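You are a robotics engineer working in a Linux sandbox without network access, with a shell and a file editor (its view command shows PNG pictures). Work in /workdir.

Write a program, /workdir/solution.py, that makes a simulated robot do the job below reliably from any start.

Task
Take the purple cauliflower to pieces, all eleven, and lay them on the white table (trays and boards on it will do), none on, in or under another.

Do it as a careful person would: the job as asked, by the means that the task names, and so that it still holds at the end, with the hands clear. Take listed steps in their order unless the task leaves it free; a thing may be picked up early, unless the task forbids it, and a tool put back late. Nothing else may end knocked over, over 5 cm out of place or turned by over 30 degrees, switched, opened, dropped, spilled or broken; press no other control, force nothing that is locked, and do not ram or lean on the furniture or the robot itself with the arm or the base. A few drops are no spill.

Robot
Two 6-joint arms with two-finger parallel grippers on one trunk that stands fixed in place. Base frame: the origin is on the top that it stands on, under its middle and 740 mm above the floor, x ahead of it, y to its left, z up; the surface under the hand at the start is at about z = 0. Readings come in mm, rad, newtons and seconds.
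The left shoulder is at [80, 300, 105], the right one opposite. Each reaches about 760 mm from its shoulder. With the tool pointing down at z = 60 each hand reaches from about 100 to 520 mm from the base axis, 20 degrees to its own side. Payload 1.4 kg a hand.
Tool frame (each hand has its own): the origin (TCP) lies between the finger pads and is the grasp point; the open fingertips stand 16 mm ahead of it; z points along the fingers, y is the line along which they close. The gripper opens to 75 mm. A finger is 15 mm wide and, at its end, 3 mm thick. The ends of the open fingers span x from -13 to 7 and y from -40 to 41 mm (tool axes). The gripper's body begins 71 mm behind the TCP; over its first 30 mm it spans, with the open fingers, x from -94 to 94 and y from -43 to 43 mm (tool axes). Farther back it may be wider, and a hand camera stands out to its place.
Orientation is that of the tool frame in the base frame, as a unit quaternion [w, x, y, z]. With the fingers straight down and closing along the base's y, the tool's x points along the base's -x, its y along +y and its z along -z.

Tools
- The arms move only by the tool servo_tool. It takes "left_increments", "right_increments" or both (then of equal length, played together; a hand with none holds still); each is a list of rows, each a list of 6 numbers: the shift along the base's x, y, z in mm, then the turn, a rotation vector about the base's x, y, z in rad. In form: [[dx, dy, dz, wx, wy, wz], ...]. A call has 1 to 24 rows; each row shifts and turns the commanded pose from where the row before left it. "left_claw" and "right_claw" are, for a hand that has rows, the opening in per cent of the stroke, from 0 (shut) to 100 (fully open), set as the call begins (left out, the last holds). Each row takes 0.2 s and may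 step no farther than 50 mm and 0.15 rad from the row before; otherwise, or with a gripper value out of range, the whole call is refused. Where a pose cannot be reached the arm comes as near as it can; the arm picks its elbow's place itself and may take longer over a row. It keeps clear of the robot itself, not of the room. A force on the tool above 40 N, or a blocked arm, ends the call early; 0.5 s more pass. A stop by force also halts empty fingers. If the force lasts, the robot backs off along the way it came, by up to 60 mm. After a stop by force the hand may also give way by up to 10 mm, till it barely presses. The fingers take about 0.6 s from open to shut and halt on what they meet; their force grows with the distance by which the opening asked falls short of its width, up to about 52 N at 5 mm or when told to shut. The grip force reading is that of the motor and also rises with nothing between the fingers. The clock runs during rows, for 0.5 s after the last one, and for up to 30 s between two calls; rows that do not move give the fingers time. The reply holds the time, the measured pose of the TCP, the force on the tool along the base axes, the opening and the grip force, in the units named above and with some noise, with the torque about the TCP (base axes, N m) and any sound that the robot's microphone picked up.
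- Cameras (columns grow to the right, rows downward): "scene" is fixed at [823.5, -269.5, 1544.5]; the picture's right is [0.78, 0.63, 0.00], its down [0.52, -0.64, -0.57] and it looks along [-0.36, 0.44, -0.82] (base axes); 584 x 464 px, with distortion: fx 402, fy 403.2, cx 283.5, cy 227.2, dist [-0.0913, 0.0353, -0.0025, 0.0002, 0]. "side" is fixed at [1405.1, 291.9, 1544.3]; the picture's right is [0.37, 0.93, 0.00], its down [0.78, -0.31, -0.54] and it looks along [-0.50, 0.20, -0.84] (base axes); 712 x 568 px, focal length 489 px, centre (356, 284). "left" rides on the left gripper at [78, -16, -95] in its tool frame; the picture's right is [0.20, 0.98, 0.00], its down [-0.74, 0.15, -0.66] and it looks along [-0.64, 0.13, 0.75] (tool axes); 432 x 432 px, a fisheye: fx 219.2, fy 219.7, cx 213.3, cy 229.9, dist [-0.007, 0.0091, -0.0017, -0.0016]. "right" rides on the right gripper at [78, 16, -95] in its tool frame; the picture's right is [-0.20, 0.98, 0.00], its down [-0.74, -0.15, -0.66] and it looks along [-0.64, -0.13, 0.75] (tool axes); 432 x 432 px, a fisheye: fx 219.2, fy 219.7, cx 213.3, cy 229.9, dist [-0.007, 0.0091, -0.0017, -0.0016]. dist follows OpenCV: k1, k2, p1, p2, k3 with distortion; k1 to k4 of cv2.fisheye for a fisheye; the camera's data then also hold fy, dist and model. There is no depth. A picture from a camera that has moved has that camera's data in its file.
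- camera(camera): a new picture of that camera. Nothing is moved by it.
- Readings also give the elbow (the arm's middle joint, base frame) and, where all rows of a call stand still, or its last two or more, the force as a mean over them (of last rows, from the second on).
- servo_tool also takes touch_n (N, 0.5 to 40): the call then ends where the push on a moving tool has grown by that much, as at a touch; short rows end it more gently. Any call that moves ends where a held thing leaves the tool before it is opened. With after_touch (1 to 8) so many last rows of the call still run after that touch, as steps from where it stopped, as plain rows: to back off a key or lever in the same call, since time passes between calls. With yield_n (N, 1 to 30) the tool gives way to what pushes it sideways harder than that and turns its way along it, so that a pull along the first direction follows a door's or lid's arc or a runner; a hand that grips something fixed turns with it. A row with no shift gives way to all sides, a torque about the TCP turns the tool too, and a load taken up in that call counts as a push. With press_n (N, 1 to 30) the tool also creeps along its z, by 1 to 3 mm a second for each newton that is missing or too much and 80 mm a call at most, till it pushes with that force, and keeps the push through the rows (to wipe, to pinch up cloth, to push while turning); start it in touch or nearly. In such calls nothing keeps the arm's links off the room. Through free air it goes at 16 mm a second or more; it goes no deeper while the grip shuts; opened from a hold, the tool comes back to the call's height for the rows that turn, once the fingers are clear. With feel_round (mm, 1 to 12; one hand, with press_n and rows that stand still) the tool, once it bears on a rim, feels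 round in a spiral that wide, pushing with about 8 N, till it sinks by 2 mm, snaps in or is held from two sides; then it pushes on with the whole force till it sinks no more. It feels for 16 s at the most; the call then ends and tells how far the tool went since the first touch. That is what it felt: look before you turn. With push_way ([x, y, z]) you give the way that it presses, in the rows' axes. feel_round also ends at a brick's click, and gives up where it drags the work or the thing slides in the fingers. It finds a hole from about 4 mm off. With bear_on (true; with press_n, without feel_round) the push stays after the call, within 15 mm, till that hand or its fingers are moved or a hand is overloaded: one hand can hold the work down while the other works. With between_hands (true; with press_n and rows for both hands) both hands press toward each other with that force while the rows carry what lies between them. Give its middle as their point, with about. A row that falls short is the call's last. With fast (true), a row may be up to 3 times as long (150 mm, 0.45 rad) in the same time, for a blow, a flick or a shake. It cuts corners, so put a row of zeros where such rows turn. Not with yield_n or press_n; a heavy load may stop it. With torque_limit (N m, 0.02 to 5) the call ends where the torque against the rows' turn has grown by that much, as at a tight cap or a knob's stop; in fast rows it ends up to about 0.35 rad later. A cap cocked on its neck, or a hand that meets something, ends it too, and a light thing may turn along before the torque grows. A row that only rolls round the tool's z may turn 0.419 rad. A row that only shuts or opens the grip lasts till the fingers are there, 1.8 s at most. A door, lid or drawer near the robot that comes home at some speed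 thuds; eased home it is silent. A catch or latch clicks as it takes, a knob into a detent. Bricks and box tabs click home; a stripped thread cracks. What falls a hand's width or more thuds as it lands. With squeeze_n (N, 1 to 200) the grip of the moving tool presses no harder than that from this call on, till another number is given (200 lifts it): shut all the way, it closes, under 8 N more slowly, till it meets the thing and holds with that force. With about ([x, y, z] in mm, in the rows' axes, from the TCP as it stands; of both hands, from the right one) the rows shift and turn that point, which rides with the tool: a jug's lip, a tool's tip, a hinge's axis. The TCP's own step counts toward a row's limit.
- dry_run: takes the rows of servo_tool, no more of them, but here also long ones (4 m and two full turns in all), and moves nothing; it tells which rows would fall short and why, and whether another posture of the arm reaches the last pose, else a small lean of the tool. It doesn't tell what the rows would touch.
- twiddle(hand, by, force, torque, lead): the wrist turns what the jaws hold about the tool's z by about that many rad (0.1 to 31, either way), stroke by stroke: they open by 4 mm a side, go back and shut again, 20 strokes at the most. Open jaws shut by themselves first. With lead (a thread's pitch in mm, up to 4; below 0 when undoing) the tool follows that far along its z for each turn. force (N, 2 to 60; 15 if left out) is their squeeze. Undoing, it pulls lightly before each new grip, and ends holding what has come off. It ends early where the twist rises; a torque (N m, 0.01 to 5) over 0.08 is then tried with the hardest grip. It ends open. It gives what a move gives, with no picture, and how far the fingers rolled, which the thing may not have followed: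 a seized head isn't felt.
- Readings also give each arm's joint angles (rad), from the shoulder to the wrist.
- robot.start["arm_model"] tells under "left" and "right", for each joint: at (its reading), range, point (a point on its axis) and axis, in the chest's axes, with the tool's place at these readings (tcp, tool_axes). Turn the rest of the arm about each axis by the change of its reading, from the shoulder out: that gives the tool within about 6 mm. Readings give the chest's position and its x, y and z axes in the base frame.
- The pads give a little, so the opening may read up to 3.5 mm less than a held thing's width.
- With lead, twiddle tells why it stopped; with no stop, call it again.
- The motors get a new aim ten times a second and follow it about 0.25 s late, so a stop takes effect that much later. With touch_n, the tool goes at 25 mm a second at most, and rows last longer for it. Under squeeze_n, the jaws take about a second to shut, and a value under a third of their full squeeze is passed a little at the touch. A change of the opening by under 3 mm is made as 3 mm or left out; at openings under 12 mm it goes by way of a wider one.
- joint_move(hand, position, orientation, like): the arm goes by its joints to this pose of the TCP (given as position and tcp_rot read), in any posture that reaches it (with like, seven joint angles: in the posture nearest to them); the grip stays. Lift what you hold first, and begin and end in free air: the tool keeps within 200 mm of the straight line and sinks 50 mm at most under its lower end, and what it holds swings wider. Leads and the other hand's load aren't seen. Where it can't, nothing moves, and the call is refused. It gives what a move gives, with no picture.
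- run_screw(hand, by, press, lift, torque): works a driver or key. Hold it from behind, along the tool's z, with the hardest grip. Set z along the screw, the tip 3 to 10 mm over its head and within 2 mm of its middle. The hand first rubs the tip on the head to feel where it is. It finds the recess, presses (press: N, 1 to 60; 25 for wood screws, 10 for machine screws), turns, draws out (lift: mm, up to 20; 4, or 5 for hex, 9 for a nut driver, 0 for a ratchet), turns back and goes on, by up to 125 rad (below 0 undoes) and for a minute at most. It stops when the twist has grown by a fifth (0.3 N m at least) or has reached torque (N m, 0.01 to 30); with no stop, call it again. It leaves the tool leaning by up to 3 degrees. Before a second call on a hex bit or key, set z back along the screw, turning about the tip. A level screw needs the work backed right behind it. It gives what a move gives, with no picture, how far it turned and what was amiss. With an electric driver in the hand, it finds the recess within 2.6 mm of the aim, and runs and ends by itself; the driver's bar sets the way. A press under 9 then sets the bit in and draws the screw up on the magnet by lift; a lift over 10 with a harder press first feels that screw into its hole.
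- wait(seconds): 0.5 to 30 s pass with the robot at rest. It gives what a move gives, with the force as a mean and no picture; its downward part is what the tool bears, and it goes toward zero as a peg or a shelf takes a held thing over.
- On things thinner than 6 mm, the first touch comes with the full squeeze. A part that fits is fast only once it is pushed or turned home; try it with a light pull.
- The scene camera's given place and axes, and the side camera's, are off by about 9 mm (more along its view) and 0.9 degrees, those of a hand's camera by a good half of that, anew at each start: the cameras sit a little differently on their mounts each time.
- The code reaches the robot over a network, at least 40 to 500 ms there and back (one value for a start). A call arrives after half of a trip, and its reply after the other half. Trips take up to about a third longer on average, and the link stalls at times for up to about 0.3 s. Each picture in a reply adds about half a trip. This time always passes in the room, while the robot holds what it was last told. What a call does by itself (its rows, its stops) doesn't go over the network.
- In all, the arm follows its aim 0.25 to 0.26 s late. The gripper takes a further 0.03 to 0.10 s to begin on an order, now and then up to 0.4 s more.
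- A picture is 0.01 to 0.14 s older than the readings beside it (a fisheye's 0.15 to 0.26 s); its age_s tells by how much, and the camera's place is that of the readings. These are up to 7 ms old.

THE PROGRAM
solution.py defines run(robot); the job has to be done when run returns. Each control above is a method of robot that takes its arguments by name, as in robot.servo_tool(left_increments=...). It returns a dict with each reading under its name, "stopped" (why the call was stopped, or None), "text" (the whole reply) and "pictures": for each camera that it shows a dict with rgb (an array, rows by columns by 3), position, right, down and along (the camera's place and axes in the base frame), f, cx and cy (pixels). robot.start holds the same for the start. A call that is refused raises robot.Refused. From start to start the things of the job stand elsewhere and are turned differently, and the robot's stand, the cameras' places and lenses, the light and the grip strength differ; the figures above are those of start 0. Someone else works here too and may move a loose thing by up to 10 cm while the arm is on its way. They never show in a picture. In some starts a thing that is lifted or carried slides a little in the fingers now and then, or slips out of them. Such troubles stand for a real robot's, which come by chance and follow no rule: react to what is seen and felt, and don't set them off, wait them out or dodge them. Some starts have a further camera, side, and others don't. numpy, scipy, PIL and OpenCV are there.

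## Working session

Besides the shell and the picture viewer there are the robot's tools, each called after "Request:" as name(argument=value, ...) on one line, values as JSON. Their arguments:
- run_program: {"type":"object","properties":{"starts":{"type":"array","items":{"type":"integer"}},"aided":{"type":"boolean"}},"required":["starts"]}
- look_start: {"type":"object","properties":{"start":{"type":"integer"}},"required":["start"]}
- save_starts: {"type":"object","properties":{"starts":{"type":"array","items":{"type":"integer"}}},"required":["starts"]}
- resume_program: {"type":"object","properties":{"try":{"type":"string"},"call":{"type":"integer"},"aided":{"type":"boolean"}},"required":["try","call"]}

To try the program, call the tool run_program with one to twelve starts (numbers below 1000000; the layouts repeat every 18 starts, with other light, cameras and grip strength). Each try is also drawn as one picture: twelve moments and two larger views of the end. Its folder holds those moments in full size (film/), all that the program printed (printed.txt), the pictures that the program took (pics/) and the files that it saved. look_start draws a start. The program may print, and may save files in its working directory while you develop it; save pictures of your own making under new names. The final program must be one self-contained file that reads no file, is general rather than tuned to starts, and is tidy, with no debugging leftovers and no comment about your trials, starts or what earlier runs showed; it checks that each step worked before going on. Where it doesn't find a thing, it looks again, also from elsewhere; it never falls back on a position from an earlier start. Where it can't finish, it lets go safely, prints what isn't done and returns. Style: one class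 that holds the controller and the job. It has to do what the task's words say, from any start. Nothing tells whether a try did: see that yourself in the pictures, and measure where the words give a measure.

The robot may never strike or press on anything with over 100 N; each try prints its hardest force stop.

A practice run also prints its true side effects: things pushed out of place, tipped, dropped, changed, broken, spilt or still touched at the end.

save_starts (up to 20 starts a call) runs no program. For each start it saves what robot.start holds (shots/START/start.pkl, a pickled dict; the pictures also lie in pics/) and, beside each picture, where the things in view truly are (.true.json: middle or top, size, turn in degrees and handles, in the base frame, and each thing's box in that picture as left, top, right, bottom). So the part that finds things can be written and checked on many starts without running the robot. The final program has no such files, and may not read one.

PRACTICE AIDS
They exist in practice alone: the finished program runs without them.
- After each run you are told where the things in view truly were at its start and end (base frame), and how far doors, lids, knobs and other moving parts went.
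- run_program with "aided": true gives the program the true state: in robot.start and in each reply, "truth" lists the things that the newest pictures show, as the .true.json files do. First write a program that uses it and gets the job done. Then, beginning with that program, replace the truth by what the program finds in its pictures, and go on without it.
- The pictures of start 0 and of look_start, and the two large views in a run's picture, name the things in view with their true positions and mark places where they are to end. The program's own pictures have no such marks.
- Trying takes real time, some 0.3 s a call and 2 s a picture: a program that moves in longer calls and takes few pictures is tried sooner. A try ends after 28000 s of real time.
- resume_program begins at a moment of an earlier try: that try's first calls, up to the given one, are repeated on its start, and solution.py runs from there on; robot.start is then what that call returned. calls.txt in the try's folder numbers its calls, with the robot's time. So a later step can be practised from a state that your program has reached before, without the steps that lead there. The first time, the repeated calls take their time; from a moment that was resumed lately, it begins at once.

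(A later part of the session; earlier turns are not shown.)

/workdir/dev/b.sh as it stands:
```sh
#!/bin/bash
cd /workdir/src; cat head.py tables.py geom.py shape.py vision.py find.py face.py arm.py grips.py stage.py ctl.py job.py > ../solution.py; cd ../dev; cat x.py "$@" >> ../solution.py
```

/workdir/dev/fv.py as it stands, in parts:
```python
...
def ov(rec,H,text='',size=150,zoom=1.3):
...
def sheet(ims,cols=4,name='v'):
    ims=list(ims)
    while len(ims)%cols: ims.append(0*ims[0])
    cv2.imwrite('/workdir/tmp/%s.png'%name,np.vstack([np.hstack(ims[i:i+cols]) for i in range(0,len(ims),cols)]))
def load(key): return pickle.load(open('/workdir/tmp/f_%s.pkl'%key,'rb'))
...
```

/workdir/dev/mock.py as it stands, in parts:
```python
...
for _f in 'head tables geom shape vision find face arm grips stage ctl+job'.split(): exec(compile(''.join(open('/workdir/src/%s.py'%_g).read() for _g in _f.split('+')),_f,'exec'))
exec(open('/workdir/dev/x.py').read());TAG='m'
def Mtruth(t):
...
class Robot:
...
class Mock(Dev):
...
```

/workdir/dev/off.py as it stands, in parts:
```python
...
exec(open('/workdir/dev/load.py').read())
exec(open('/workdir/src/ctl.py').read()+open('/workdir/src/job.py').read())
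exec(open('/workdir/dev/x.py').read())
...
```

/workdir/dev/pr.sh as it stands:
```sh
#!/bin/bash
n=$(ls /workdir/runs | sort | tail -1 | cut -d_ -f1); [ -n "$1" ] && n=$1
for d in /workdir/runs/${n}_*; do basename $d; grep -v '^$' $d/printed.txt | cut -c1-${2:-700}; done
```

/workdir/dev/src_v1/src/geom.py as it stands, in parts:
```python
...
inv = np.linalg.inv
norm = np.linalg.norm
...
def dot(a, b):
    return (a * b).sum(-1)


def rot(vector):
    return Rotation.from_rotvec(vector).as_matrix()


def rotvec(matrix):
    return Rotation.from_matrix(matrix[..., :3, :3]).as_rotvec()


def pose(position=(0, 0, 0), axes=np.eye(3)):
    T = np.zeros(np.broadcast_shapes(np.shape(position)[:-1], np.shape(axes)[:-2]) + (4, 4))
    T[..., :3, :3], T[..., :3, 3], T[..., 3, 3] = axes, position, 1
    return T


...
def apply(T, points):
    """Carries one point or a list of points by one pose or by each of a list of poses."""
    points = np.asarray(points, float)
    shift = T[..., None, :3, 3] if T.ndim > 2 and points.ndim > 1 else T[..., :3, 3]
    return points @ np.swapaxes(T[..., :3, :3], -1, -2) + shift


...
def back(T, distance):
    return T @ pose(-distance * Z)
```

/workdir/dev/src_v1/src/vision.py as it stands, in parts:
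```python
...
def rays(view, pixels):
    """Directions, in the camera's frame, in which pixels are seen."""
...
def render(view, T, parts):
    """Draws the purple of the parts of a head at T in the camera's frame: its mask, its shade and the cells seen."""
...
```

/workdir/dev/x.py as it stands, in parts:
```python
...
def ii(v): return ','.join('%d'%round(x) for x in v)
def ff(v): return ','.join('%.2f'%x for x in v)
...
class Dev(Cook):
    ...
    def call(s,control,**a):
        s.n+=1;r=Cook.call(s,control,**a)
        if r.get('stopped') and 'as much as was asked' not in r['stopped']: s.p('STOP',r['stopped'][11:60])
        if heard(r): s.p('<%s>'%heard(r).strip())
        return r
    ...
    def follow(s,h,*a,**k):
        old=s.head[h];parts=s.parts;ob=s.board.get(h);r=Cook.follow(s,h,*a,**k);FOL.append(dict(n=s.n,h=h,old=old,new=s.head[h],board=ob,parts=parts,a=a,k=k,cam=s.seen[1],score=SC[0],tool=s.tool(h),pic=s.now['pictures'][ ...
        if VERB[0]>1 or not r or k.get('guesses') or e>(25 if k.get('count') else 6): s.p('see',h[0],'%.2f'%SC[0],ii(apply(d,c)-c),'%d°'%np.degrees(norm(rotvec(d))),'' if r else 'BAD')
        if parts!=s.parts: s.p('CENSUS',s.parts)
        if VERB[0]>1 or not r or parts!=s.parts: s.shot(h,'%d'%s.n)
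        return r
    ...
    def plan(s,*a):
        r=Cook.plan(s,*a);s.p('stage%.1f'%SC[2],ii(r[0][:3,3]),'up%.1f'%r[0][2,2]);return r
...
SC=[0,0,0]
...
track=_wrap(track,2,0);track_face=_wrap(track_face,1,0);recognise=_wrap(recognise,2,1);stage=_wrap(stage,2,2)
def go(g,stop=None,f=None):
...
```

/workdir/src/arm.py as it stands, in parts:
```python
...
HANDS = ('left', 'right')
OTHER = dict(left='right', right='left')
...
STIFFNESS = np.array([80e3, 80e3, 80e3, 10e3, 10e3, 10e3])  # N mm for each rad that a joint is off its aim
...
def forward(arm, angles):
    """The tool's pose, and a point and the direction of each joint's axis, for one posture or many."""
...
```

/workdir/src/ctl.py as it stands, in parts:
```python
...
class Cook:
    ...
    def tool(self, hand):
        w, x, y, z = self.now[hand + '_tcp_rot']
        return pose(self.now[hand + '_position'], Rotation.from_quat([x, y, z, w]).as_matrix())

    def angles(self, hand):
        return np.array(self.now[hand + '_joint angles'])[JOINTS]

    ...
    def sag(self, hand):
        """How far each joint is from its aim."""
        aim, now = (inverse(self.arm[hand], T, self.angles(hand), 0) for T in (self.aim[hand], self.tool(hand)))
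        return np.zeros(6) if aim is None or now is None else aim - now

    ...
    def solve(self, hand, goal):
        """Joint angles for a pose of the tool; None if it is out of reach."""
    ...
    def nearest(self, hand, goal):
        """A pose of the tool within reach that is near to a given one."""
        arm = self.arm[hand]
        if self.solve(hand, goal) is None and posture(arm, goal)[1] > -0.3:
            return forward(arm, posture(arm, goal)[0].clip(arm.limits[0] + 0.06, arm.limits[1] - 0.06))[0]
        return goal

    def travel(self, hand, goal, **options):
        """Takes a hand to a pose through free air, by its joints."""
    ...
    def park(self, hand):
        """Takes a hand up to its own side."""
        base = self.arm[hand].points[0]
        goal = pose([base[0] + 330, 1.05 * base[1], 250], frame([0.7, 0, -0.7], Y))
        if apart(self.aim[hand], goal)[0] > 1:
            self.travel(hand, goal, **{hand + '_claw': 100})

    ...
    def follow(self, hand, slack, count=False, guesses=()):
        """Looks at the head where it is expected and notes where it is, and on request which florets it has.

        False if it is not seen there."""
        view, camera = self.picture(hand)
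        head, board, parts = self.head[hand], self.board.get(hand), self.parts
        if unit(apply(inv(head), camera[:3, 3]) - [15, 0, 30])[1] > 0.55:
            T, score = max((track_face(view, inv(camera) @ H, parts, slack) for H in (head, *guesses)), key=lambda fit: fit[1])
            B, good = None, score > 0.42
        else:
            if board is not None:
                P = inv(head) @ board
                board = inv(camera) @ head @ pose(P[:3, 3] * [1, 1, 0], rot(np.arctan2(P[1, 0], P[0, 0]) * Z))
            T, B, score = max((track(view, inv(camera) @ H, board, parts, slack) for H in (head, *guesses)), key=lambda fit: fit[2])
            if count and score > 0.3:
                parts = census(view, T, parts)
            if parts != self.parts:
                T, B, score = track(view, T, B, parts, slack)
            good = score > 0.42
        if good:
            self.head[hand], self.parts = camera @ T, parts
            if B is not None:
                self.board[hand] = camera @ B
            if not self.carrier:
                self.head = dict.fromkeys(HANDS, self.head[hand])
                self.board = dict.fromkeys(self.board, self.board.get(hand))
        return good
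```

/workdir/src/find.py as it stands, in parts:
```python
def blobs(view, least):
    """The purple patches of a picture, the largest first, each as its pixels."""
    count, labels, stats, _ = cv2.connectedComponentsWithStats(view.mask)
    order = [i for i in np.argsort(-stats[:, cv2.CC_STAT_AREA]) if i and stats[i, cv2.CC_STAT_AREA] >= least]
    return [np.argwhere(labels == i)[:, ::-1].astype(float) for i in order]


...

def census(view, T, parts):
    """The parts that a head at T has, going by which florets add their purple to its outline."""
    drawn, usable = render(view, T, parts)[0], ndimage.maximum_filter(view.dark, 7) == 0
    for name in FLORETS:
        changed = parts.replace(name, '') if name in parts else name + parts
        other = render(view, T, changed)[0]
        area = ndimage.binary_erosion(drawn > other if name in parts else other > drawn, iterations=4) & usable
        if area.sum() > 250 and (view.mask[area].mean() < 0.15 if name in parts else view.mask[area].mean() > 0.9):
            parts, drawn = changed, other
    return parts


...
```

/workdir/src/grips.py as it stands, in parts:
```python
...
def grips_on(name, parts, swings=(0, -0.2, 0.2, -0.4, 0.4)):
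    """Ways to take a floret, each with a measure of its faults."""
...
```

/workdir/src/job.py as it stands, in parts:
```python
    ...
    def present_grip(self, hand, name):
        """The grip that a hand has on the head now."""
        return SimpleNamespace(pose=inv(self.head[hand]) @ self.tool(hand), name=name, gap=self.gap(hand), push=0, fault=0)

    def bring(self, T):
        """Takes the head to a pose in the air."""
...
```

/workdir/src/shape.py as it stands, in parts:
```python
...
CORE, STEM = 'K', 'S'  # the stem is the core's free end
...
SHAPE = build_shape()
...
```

Request:
run_program(starts=[1,2])

```text
start 1: the program ran to its end; ended at 164 s after 83 calls; force stops 0; side effects: none; picture: runs/122_start1/film.png
truly, at the start (base frame, mm): white table top [345.0, -31.0, 0.0], turned 90.0 degrees; purple cauliflower middle [187.0, -32.0, 31.0], turned 87.0 degrees; purple floret middle [191.0, 30.0, 30.0], turned 87.0 degrees; purple floret middle [191.0, 19.0, 55.0], turned 87.0 degrees; purple floret middle [189.0, -7.0, 71.0], turned 87.0 degrees; purple floret middle [194.0, -34.0, 67.0], turned 87.0 degrees; purple floret middle [189.0, -52.0, 55.0], turned 87.0 degrees; purple floret middle [208.0, -52.0, 35.0], turned 87.0 degrees; crank knob middle [305.0, -250.0, -222.0], turned 90.0 degrees; yellow parts board middle [206.0, -12.0, 6.0], turned -93.0 degrees; grinding ring middle [310.0, 195.0, -231.0], turned -90.0 degrees; green hopper middle [395.0, -140.0, -220.0], turned -90.0 degrees; blue parts board middle [305.0, -165.0, -244.0], turned -90.0 degrees; bearing wheel middle [220.0, 195.0, -233.0], turned -90.0 degrees; blue parts board middle [305.0, 115.0, -231.0], turned -90.0 degrees; hopper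 lid middle [305.0, -85.0, -229.0], turned -90.0 degrees
truly, at the end (base frame, mm): white table top [345.0, -31.0, 0.0], turned 90.0 degrees; purple cauliflower middle [151.0, -45.0, 31.0], turned 56.0 degrees; purple floret middle [185.0, 7.0, 30.0], turned 56.0 degrees; purple floret middle [180.0, -4.0, 55.0], turned 56.0 degrees; purple floret middle [199.0, -17.0, 33.0], turned 56.0 degrees; purple floret middle [485.0, 265.0, 12.0], turned -89.0 degrees; purple floret middle [187.0, -35.0, 56.0], turned 56.0 degrees; purple floret middle [156.0, -51.0, 67.0], turned 56.0 degrees; purple floret middle [179.0, -65.0, 38.0], turned 56.0 degrees; purple floret middle [143.0, -63.0, 55.0], turned 56.0 degrees; purple floret middle [158.0, -73.0, 35.0], turned 56.0 degrees; yellow parts board middle [206.0, -12.0, 6.0], turned -93.0 degrees

start 2: the program ran to its end; ended at 316 s after 171 calls; force stops 0; side effects: cf core is still touched; floret p5 is still touched; picture: runs/122_start2/film.png
truly, at the start (base frame, mm): white table top [345.0, -31.0, 0.0], turned 90.0 degrees; purple cauliflower middle [202.0, -36.0, 31.0], turned 114.0 degrees; purple floret middle [177.0, 21.0, 30.0], turned 114.0 degrees; purple floret middle [183.0, 11.0, 55.0], turned 114.0 degrees; purple floret middle [193.0, -13.0, 71.0], turned 114.0 degrees; purple floret middle [213.0, 0.0, 56.0], turned 114.0 degrees; purple floret middle [228.0, 3.0, 32.0], turned 114.0 degrees; purple floret middle [210.0, -35.0, 67.0], turned 114.0 degrees; purple floret middle [234.0, -23.0, 38.0], turned 114.0 degrees; purple floret middle [213.0, -52.0, 55.0], turned 114.0 degrees; purple floret middle [231.0, -44.0, 35.0], turned 114.0 degrees; yellow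 parts board middle [210.0, -9.0, 6.0], turned -66.0 degrees; crank knob middle [305.0, -250.0, -222.0], turned 90.0 degrees; grinding ring middle [310.0, 195.0, -231.0], turned -90.0 degrees; green hopper middle [395.0, -140.0, -220.0], turned -90.0 degrees; bearing wheel middle [220.0, 195.0, -233.0], turned -90.0 degrees
truly, at the end (base frame, mm): white table top [345.0, -31.0, 0.0], turned 90.0 degrees; purple cauliflower middle [396.0, 52.0, 276.0], turned 3.0 degrees; purple floret middle [410.0, 53.0, 336.0], turned 3.0 degrees; purple floret middle [542.0, -236.0, 14.0], turned 123.0 degrees; purple floret middle [412.0, 29.0, 324.0], turned 3.0 degrees; purple floret middle [455.0, 289.0, 12.0], turned -118.0 degrees; purple floret middle [386.0, 22.0, 308.0], turned 3.0 degrees; purple floret middle [411.0, 14.0, 298.0], turned 3.0 degrees; purple floret middle [436.0, -255.0, 26.0], turned 93.0 degrees; purple floret middle [399.0, 18.0, 274.0], turned 3.0 degrees; purple floret middle [371.0, 42.0, 261.0], turned 3.0 degrees; purple floret middle [395.0, 30.0, 257.0], turned 3.0 degrees; yellow parts board middle [210.0, -9.0, 6.0], turned -66.0 degrees
```

```bash
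cd /workdir; bash dev/pr.sh "" 600
```

```text
122_start1
key b8567
@0 t0 ABCDEFGHIJK: id l 202,-37,35 True 0.61 153,-45,18 yaw91 up -0.06,0.05,1.00 | 
@5 t10 ABCDEFGHIJK: D l z -0.34,0.17,-0.92 s1 cost0.5 | touch 29,-36,72/26,-4,79 g30 | w10 27,-32,68 g31 | w12 27,-24,61 g32 | w12 25,-18,56 g33 | <pop> | w13 27,-7,50 g33 | see l 0.43 -9,-4,-34 5°  | lay 514,252 | 
@33 t68 ABCEFGHIJK: G r z 0.25,0.05,-0.97 s-1 cost0.5 | see r 0.61 6,-6,4 11°  | see r 0.50 -1,-2,1 0°  | see r 0.46 -1,-2,0 0°  | w5 -31,-16,66/10,-17,75 g39 | see r 0.47 0,-2,0 0°  | = -31,-14,66/10,-15,75 g39 | touch -20,-17,68/2,-17,73 g19 | w12 -20,-18,67/1,-18,73 g19 | see r 0.29 0,0,0 0° BAD | = -20,-18,67/1,-18,73 g19 | w0 -18,-17,69/1,-17,74 g17 | see r 0.27 0,0,0 0° BAD | = -18,-17,69/1,-17,74 g17 | see r 0.30 0,0,0 0° BAD | took -18,-17,69/0,-17,74 g16 | STOP row 7 (right hand): the held thing left the tool; | Trying again: the fingers slid off
@60 t112 ABCEFGHIJK: id l 189,-60,35 True 0.60 125,-56,15 yaw68 up -0.08,0.00,1.00 | 
@64 t119 ABCEFGHIJK: G r z 0.24,0.25,-0.94 s-1 cost0.1 | see r 0.60 22,-2,9 9°  | see r 0.56 0,-2,0 0°  | see r 0.51 -1,-1,0 0°  | w5 -25,-19,70/15,-19,80 g39 | see r 0.52 0,-1,0 0°  | = -25,-18,70/16,-18,80 g39 | Trying again: the fingers met nothing
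@83 t164 ABCEFGHIJK: 
END @83 t164 cpu17 ABCEFGHIJK
122_start2
key b9568
@0 t0 ABCDEFGHIJK: id l 195,10,35 True 0.70 176,-20,9 yaw114 up 0.06,0.05,1.00 | 
@5 t10 ABCDEFGHIJK: D l z -0.34,0.17,-0.92 s1 cost0.5 | touch 29,-36,70/26,-2,77 g32 | w10 30,-33,62 g32 | w12 31,-25,56 g32 | w12 32,-18,52 g33 | w13 31,-9,50 g33 | w14 29,-2,48 g32 | <pop> | <snap> | <pop> | see l 0.47 -6,-3,-31 5°  | lay 475,258 | 
@37 t69 ABCEFGHIJK: G r z 0.25,0.05,-0.97 s-1 cost0.6 | see r 0.61 19,-2,3 9°  | see r 0.50 2,0,4 0°  | see r 0.51 -2,2,0 0°  | w5 -25,-16,72/16,-16,82 g39 | see r 0.45 -2,1,-1 0°  | = -23,-17,73/17,-16,83 g39 | touch -19,-16,73/8,-16,80 g26 | w12 -20,-16,68/8,-16,75 g26 | see r 0.48 -1,-1,-2 0°  | = -19,-15,70/9,-15,77 g26 | w0 -19,-16,70/8,-16,76 g24 | see r 0.53 0,-1,0 0°  | = -19,-15,70/8,-15,77 g24 | see r 0.51 0,-1,0 0°  | took -18,-15,70/7,-15,77 g23 | see r 0.52 1,-3,-5 5°  | 
@62 t100 ABCEFGHIJK: stage7.4 491,55,247 up0.3 | K l z 0.25,-0.97,0.00 s1  | see l 0.75 -60,3,-38 10°  | Trying again: the head is not as it was
@73 t135 ABCEFGHIJK: stage7.4 503,35,243 up0.3 | STOP row 7 (right hand): the arm was blocked; the comm | K l z 0.25,-0.97,0.00 s1  | touch 18,-20,-4/17,-20,37 g37 | g36 | hold ok 0.66 1,-1,0 -2,-1,1° g36.4 | STOP row 4 (left hand): the arm was blocked; the comma | <pop> | pull True F24 (21:18) g23,36 | lay 443,-251 | 
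@107 t197 ABCEFHIJK: stage6.9 422,41,106 up0.3 | B r z -0.72,0.23,-0.66 s-1  | see r 0.64 -28,7,-10 5°  | see r 0.55 -4,-6,-1 1°  | touch 76,-9,44/52,-11,69 g32 | took 73,-7,43/54,-8,65 g27 | hold ok 0.73 0,-1,0 -3,-1,1° g36.0 | <pop> | pull True F27 (24:17) g25,36 | lay 559,-247 | 
@145 t258 ACEFHIJK: stage11.7 398,74,212 up0.4 | I r z 0.44,0.05,-0.90 s1  | see r 0.60 -2,-16,25 10°  | STOP row 10 (right hand): the arm was blocked (hand on | Trying again: the fingers met nothing
@171 t316 ACEFHIJK: 
END @171 t316 cpu25 ACEFHIJK
```

```bash
cd /workdir; cat > dev/t3.py <<'E'
exec(open('dev/fv.py').read().split("if __name__=='__main__':\n    F")[0])
for k in (62,73,107,145,171):
    d=pickle.load(open('dev/st/b9568_%d.pkl'%k,'rb'));H=d['head'];c=[15,-20,20]
    print(k,ii(apply(H['left'],c)-apply(H['right'],c)),ii(np.degrees(rotvec(H['left'][:3,:3]@H['right'][:3,:3].T))),ii(apply(H['left'],c)))
F=load('b9568');print([(r['n'],r['h'][0],round(r['score'],2)) for r in F])
R=[r for r in F if r['n']>62];sheet([ov(R[0],R[0]['old'],'old'),ov(R[0],R[0]['new'],'new'),ov(R[-1],R[-1]['new']),ov(R[-2],R[-2]['new'])])
E
python dev/t3.py; sed -n 63,72p runs/122_start2/calls.txt | tr '\n' ';'
```

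```text
62 -3,-3,5 -4,2,-2 158,-4,68
73 11,5,-61 -2,12,-1 494,39,201
107 14,3,-53 -1,12,-4 545,40,137
145 2,-21,-25 -3,5,-4 528,79,60
171 21,5,-40 -8,4,-1 410,56,278
[(7, 'l', 0.65), (10, 'l', 0.63), (13, 'l', 0.58), (31, 'l', 0.47), (40, 'r', 0.61), (43, 'r', 0.5), (46, 'r', 0.51), (52, 'r', 0.45), (55, 'r', 0.48), (58, 'r', 0.53), (60, 'r', 0.51), (62, 'r', 0.52), (69, 'l', 0.75), (79, 'l', 0.61), (82, 'l', 0.66), (85, 'l', 0.63), (95, 'l', 0.66), (108, 'l', 0.6), (115, 'r', 0.64), (118, 'r', 0.55), (121, 'r', 0.55), (132, 'r', 0.63), (133, 'l', 0.73), (146, 'l', 0.7), (154, 'r', 0.6), (157, 'r', 0.58), (160, 'r', 0.58)]
63 106.8 s servo_tool;64 109.2 s servo_tool;65 111.0 s servo_tool;66 111.9 s servo_tool;67 117.4 s servo_tool;68 120.1 s servo_tool;69 120.2 s camera;70 126.2 s servo_tool;71 127.3 s servo_tool;72 132.7 s servo_tool;
```

View /workdir/tmp/v.png

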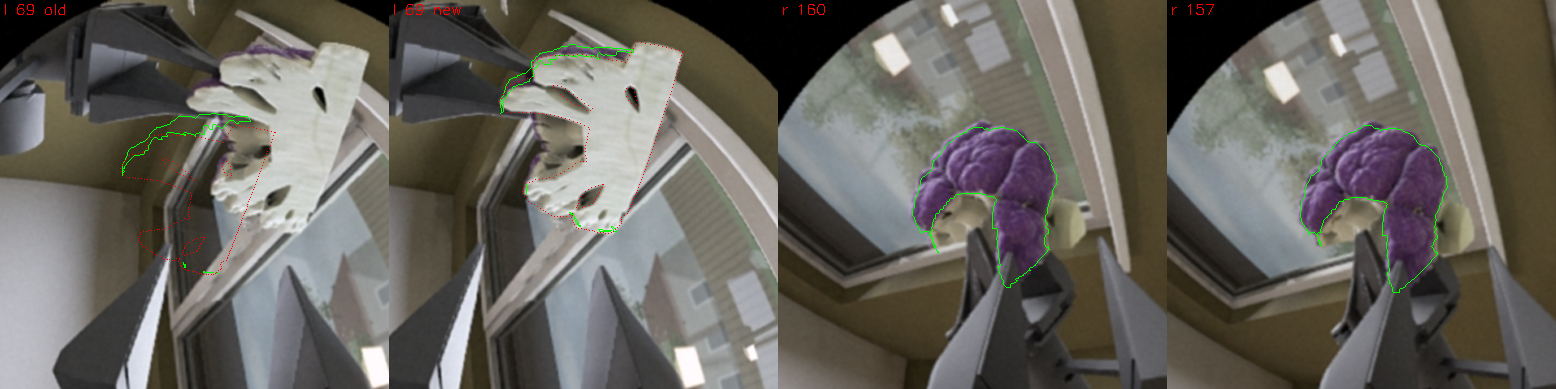

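View /workdir/runs/122_start2/film.png

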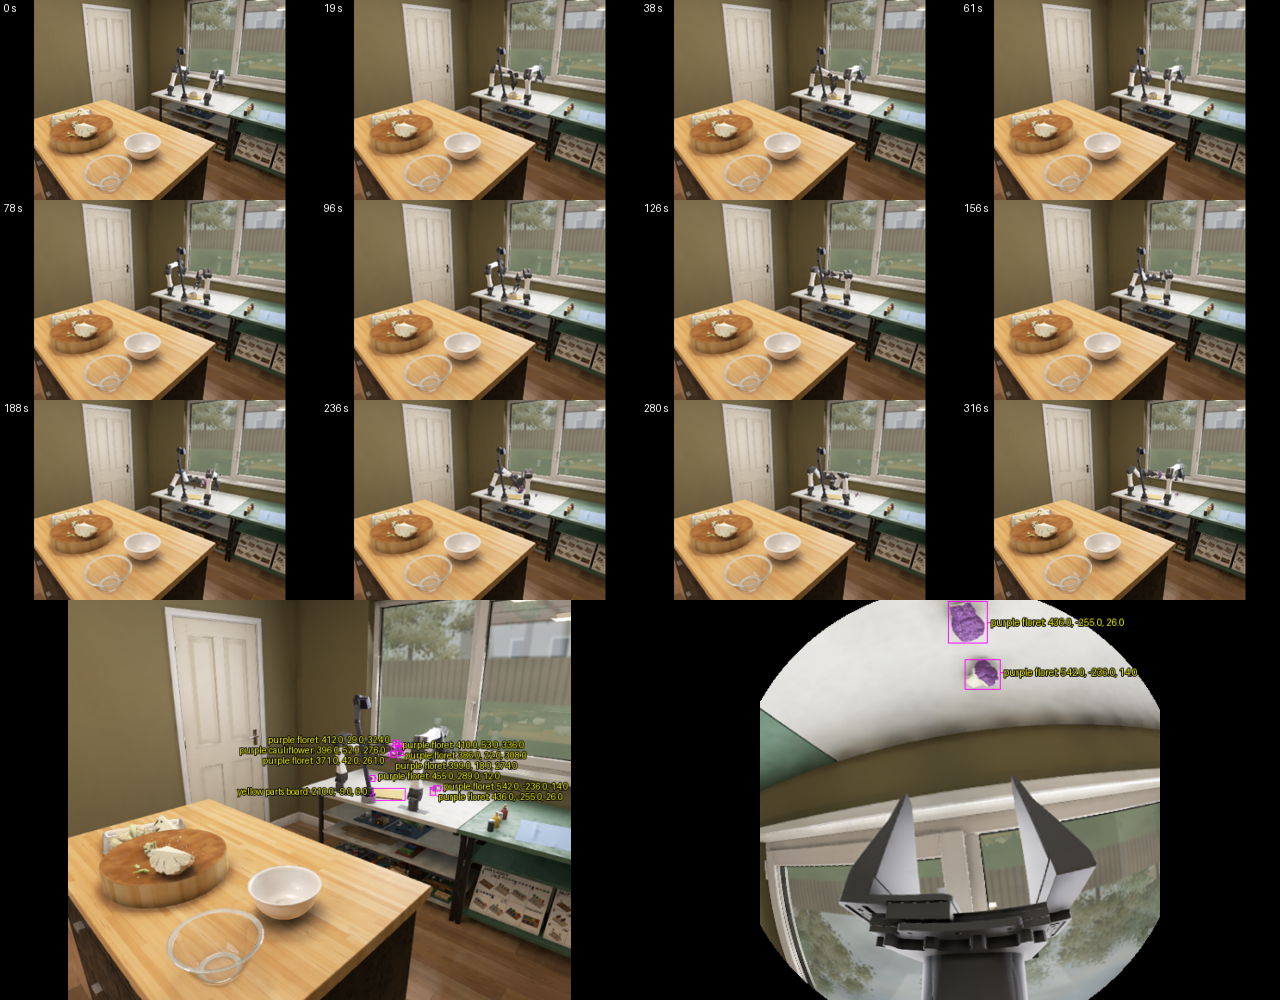

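```bash
cd /workdir; grep -rh -o "blocked ([^)]*)[^.]*" runs/122_start2/*.txt | head -3; cat > dev/cal.py <<'E'
exec(open('dev/fv.py').read().split("if __name__=='__main__':\n    F")[0])
import glob
def data(key,start):
    r=Robot(start);g=Mock(r);obs=[]
    F=load(key);last={}
    h=F[0]['h'];q=g.solve(h,F[0]['tool']);obs.append(('table',h,q,inv(F[0]['tool'])@F[0]['new']))
    for f in F[1:]:
        if f['k'].get('count') and f['parts']=='ABCEFGHIJK' and f['h']!=h: obs.append(('table',f['h'],g.solve(f['h'],f['tool']),inv(f['tool'])@f['new']));break
    for p in sorted(glob.glob('dev/st/%s_*.pkl'%key),key=lambda p:int(p.split('_')[-1][:-4])):
        pass
    return g,obs,F,r
if __name__=='__main__':
    g,obs,F,r=data('b9568',2)
    for a,b in ((95,None),):pass
    pairs=[]
    by={f['n']:f for f in F}
    for a,b in ((132,133),(95,62)):
        pairs.append([(by[n]['h'],g.solve(by[n]['h'],by[n]['tool']),inv(by[n]['tool'])@by[n]['new']) for n in (a,b)])
    print([ (o[1],ff(o[2])) for o in obs]);print(r.M[:3,3],[ (ii((forward(g.arm[o[1]],o[2])[0]@o[3])[:3,3])) for o in obs])
    print(sorted(r.start['arm_model']['left']))
E
python dev/cal.py; cat runs/122_start2/pics/*_left.json | head -c 600; ls runs/122_start2
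```

```text
[('left', '0.96,0.06,1.66,1.19,1.31,-0.03'), ('right', '0.82,0.12,1.64,1.35,1.27,0.41')]
[184.2 -43.9  11.5] ['175,-26,10', '149,-15,9']
['at', 'axis', 'point', 'range', 'slides', 'tcp', 'tool_axes']
{"position": [319.3, 279.0, 202.1], "right": [-0.2079, 0.9781, -0.0093], "down": [0.7405, 0.1637, 0.6519], "along": [0.6391, 0.1286, -0.7583], "f": 219.2, "cx": 213.3, "cy": 229.9, "fy": 219.7, "dist": [-0.007, 0.0091, -0.0017, -0.0016], "model": "fisheye", "age_s": 0.153}{"position": [168.1, 162.7, 253.5], "right": [0.7731, 0.6343, -0.0106], "down": [0.3591, -0.4239, 0.8314], "along": [0.5229, -0.6466, -0.5555], "f": 219.2, "cx": 213.3, "cy": 229.9, "fy": 219.7, "dist": [-0.007, 0.0091, -0.0017, -0.0016], "model": "fisheye", "age_s": 0.157}{"position": [149.4, 109.2, 261.3], "right": [0.8991,calls.txt
film
film.png
pics
printed.txt
solution.py
```

```bash
cd /workdir; python - <<'E'
s=open('src/find.py').read()
s=s.replace('''def census(view''','''def aligned(view, T, parts):
    """A rough pose of the head in the camera's frame, moved so that it covers the purple patch that suits it best."""
    drawn = np.argwhere(render(view, T, parts)[0] > view.dark)[:, ::-1]
    near = [blob for blob in blobs(view, len(drawn) / 3) if len(drawn) and norm(blob.mean(0) - drawn.mean(0)) < 130]
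    if not near:
        return T
    middle = apply(T, np.mean([SHAPE.bodies[name].middle for name in parts], 0))
    was, now = rays(view, [drawn.mean(0), near[0].mean(0)])
    scale = np.clip(np.sqrt(len(drawn) / len(near[0])), 0.7, 1.4)
    return pose(scale * rot(np.cross(was, now)) @ middle - middle) @ T


def census(view''')
open('src/find.py','w').write(s)
s=open('src/ctl.py').read()
s=s.replace("""            T, B, score = max((track(view, inv(camera) @ H, board, parts, slack) for H in (head, *guesses)), key=lambda fit: fit[2])
""","""            starts = [inv(camera) @ H for H in (head, *guesses)]
            starts += [aligned(view, starts[0], parts)] if count else []
            T, B, score = max((track(view, T, board, parts, slack) for T in starts), key=lambda fit: fit[2])
""")
open('src/ctl.py','w').write(s)
s=open('dev/x.py').read()
s=s.replace("FOL.append(dict(n=s.n,","FOL.append(dict(good=r,q={x:s.angles(x) for x in HANDS},tools={x:s.tool(x) for x in HANDS},heads=dict(s.head),carrier=s.carrier,sag={x:s.sag(x) for x in HANDS},n=s.n,")
s=s.replace("s.p('STOP',r['stopped'][11:60])","s.p('STOP',r['stopped'][11:].split(';')[0][:110].replace('the ',''))")
open('dev/x.py','w').write(s)
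E
cat > dev/f3.py <<'E'
TAG='c'
def run(robot):
    g=Dev(robot,'b9568_107')
    def f():
        holder,worker=g.carrier,OTHER[g.carrier];g.follow(holder,(5,.12))
        for name in 'BIJHEFCAIB':
            try:
                T,_,grip=g.plan(holder,[g.present_grip(holder,CORE)],grips_on(name,CORE+name),31);g.park(worker);g.bring(T)
                g.travel(worker,g.nearest(worker,back(g.head[worker]@grip.pose,90)))
                g.follow(worker,(14,.1),count=True);g.follow(worker,(5,.06));c=[15,-20,20];H=g.head
                print(name,'%.2f'%SC[0],ii(apply(H['left'],c)-apply(H['right'],c)),ii(np.degrees(rotvec(H['left'][:3,:3]@H['right'][:3,:3].T))))
            except Trouble as e: print(e)
    go(g,None,f)
E
bash dev/b.sh f3.py
```

```text
(no output)
```

Request:
resume_program(try="122_start2", call=107)

```text
start 2: the program ran to its end; ended at 401 s after 80 calls; force stops 0; side effects: cf core is still touched; floret p2 is still touched; picture: runs/123_start2/film.png
truly, at the start (base frame, mm): white table top [345.0, -31.0, 0.0], turned 90.0 degrees; purple cauliflower middle [202.0, -36.0, 31.0], turned 114.0 degrees; purple floret middle [177.0, 21.0, 30.0], turned 114.0 degrees; purple floret middle [183.0, 11.0, 55.0], turned 114.0 degrees; purple floret middle [193.0, -13.0, 71.0], turned 114.0 degrees; purple floret middle [213.0, 0.0, 56.0], turned 114.0 degrees; purple floret middle [228.0, 3.0, 32.0], turned 114.0 degrees; purple floret middle [210.0, -35.0, 67.0], turned 114.0 degrees; purple floret middle [234.0, -23.0, 38.0], turned 114.0 degrees; purple floret middle [213.0, -52.0, 55.0], turned 114.0 degrees; purple floret middle [231.0, -44.0, 35.0], turned 114.0 degrees; yellow parts board middle [210.0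, -9.0, 6.0], turned -66.0 degrees; crank knob middle [305.0, -250.0, -222.0], turned 90.0 degrees; grinding ring middle [310.0, 195.0, -231.0], turned -90.0 degrees; green hopper middle [395.0, -140.0, -220.0], turned -90.0 degrees; bearing wheel middle [220.0, 195.0, -233.0], turned -90.0 degrees
truly, at the end (base frame, mm): white table top [345.0, -31.0, 0.0], turned 90.0 degrees; purple cauliflower middle [400.0, 87.0, 75.0], turned -67.0 degrees; purple floret middle [420.0, 45.0, 116.0], turned -67.0 degrees; purple floret middle [392.0, 49.0, 115.0], turned -67.0 degrees; purple floret middle [410.0, 35.0, 93.0], turned -67.0 degrees; purple floret middle [455.0, 289.0, 12.0], turned -118.0 degrees; purple floret middle [382.0, 47.0, 85.0], turned -67.0 degrees; purple floret middle [401.0, 41.0, 65.0], turned -67.0 degrees; purple floret middle [436.0, -255.0, 26.0], turned 93.0 degrees; purple floret middle [389.0, 62.0, 53.0], turned -67.0 degrees; purple floret middle [372.0, 95.0, 66.0], turned -67.0 degrees; purple floret middle [389.0, 84.0, 48.0], turned -67.0 degrees; yellow parts board middle [210.0, -9.0, 6.0], turned -66.0 degrees; blue parts board middle [305.0, 115.0, -231.0], turned -90.0 degrees; grinding ring middle [310.0, 195.0, -231.0], turned -90.0 degrees; catch drawer middle [235.0, 30.0, -222.0], turned -90.0 degrees
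truly, parts that move: window handle turns from 0 (shut) to 90 (open) degrees: 0 at the start, 0 to 0 on the way, 0 at the end
```

```bash
cd /workdir; bash dev/pr.sh "" 600
```

```text
123_start2
key b9568r
see l 0.60 -7,3,2 1°  | stage7.1 419,31,115 up0.3 | see r 0.67 -30,6,-9 6°  | B 0.60 -1,-19,-33 -2,6,-6
stage12.3 400,18,251 up0.4 | see r 0.60 -2,-25,25 1°  | I 0.60 22,8,-39 -3,7,-6
stage5.4 297,8,164 up0.2 | see r 0.80 45,-15,-1 8°  | J 0.78 6,4,6 -1,11,2
stage6.1 407,16,285 up0.6 | H 0.61 12,9,-12 -2,12,-1
stage7.0 238,63,243 up0.9 | E 0.60 2,5,-9 -3,9,-5
stage7.4 307,67,258 up0.9 | see r 0.55 -24,-8,5 3°  | F 0.57 27,15,-13 -1,11,-3
stage13.0 510,89,198 up-0.2 | see r 0.57 21,22,-17 3°  | C 0.60 17,7,-40 -2,9,-6
stage7.9 476,11,162 up-0.1 | see r 0.82 -12,-22,-8 5°  | A 0.85 2,9,-18 -5,10,0
stage12.0 397,6,233 up0.4 | see r 0.67 12,0,23 4°  | I 0.67 25,15,-36 -4,8,-4
stage7.0 406,108,100 up0.3 | see r 0.63 -9,24,-21 1°  | B 0.61 5,-16,-40 -4,6,-5
END @187 t400 cpu18 ABCEFHIJK
```

```bash
cd /workdir; cat > dev/cal.py <<'E'
exec(open('dev/fv.py').read().split("if __name__=='__main__':\n    F")[0])
g,r=None,Robot(2);g=Mock(r)
F=load('b9568r');air=[f for f in F if f['h']=='right' and not f['k'] and f['good']]
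T0=load('b9568');tab=[T0[0],T0[4]]
def gravity(h,q,load=0):
    T,p,a=forward(g.arm[h],q);tau=np.zeros(6)
    masses=[((p[1]+p[2])/2,1.4,2),((p[2]+p[3])/2,1.0,3),(p[4],.45,4),(apply(T,[-35,0,-110]),.9,6),(T[:3,3],load,6)]
    for c,m,n in masses: tau[:n]+=dot(np.cross(a[:n],c-p[:n]),-9.81*m*Z)
    return tau/STIFFNESS
def true(h,q,x,sag,load=0):
    k=HANDS.index(h);return forward(g.arm[h],q+x[6*k:6*k+6]+gravity(h,q,load)*np.repeat(x[12:14],3)+np.tanh(sag/.01)*np.repeat(x[14:16],3))[0]
c=[15,-20,20]
def res(x,air,show=False):
    out=[]
    for f in air:
        H={h:true(h,f['q'][h],x,f['sag'][h]*0,.2*(h=='left'))@forward(g.arm[h],f['q'][h])[0]**0@np.eye(4) if 0 else true(h,f['q'][h],x,f['sag'][h]*0,.2*(h=='left'))@inv(f['tools'][h])@f['heads'][h] for h in HANDS}
        H['left']=H['left']@pose(x[16:19],rot(x[19:22]))
        e=np.r_[apply(H['left'],c)-apply(H['right'],c),np.degrees(rotvec(H['left'][:3,:3]@H['right'][:3,:3].T))];out.append(e/[3,3,3,1,1,1])
        if show: print(ii(e))
    for f in tab:
        H=true(f['h'],g.solve(f['h'],f['tool']),x,np.zeros(6))@inv(f['tool'])@f['new'];e=np.r_[apply(H,[20,-30,0])[2]-12,np.degrees(H[:2,2])];out.append(e/[3,1,1])
        if show: print('tab',ii(e))
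    return np.concatenate(out)
for name,sg in (('offsets',1e-6),('offsets+flex',.5)):
    prior=np.r_[np.full(12,.04),sg,sg,1e-6,1e-6,2,2,2,.03,.03,.03]
    fit=least_squares(lambda x:np.r_[res(x*prior,air),x],np.zeros(22));x=fit.x*prior
    print(name,'cost %.0f'%fit.cost,ff(np.degrees(x[:6])),'|',ff(np.degrees(x[6:12])),'flex',ff(x[12:14]),ff(x[16:]));res(x,air,True)
for n in (0,1,2,3):
    fit=least_squares(lambda x:np.r_[res(x*prior,air[:n]),x],np.zeros(22));e=res(fit.x*prior,air)[:60].reshape(-1,6)*[3,3,3,1,1,1];print(n,ii(norm(e[:,:3],axis=1)),ii(norm(e[:,3:],axis=1)))
E
python dev/cal.py
```

```text
offsets cost 89 3.82,2.11,-3.23,-1.93,1.46,-1.62 | -3.87,0.44,-0.42,5.91,2.30,0.98 flex -0.00,-0.00 6.36,-4.91,-0.55,-0.00,0.02,0.01
-7,-7,-1,2,-3,-2
-3,-1,-3,0,2,-2
7,-1,1,2,0,1
-1,4,2,1,2,1
1,7,4,1,-1,-3
-3,4,-3,1,1,0
1,6,-3,0,-1,-3
5,-1,3,-3,0,1
3,4,-2,-1,3,-1
-1,0,-4,1,-3,-2
tab 2,1,1
tab -3,1,0
offsets+flex cost 89 3.76,1.54,-3.28,-1.86,1.48,-1.59 | -3.79,0.23,-0.64,5.99,2.26,0.96 flex 0.08,-0.02 6.46,-4.94,-0.49,0.00,0.02,0.01
-7,-7,-2,2,-3,-2
-3,-1,-3,0,2,-2
7,-1,1,2,0,1
-1,4,2,1,2,1
1,7,4,1,-1,-3
-3,5,-2,1,1,0
1,6,-3,0,-1,-3
5,-1,3,-4,-1,1
3,4,-2,-1,3,0
-1,0,-4,1,-3,-2
tab 3,0,1
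tab -3,1,0
0 25,30,37,31,31,28,36,34,37,30 5,4,3,4,4,2,2,3,4,4
1 1,23,29,22,20,18,23,26,30,13 0,6,4,5,3,4,2,6,7,1
2 3,5,23,21,15,12,15,23,12,7 2,2,2,3,3,3,3,7,3,2
3 5,5,7,12,13,14,16,17,9,7 3,2,1,2,3,2,3,8,3,3
```

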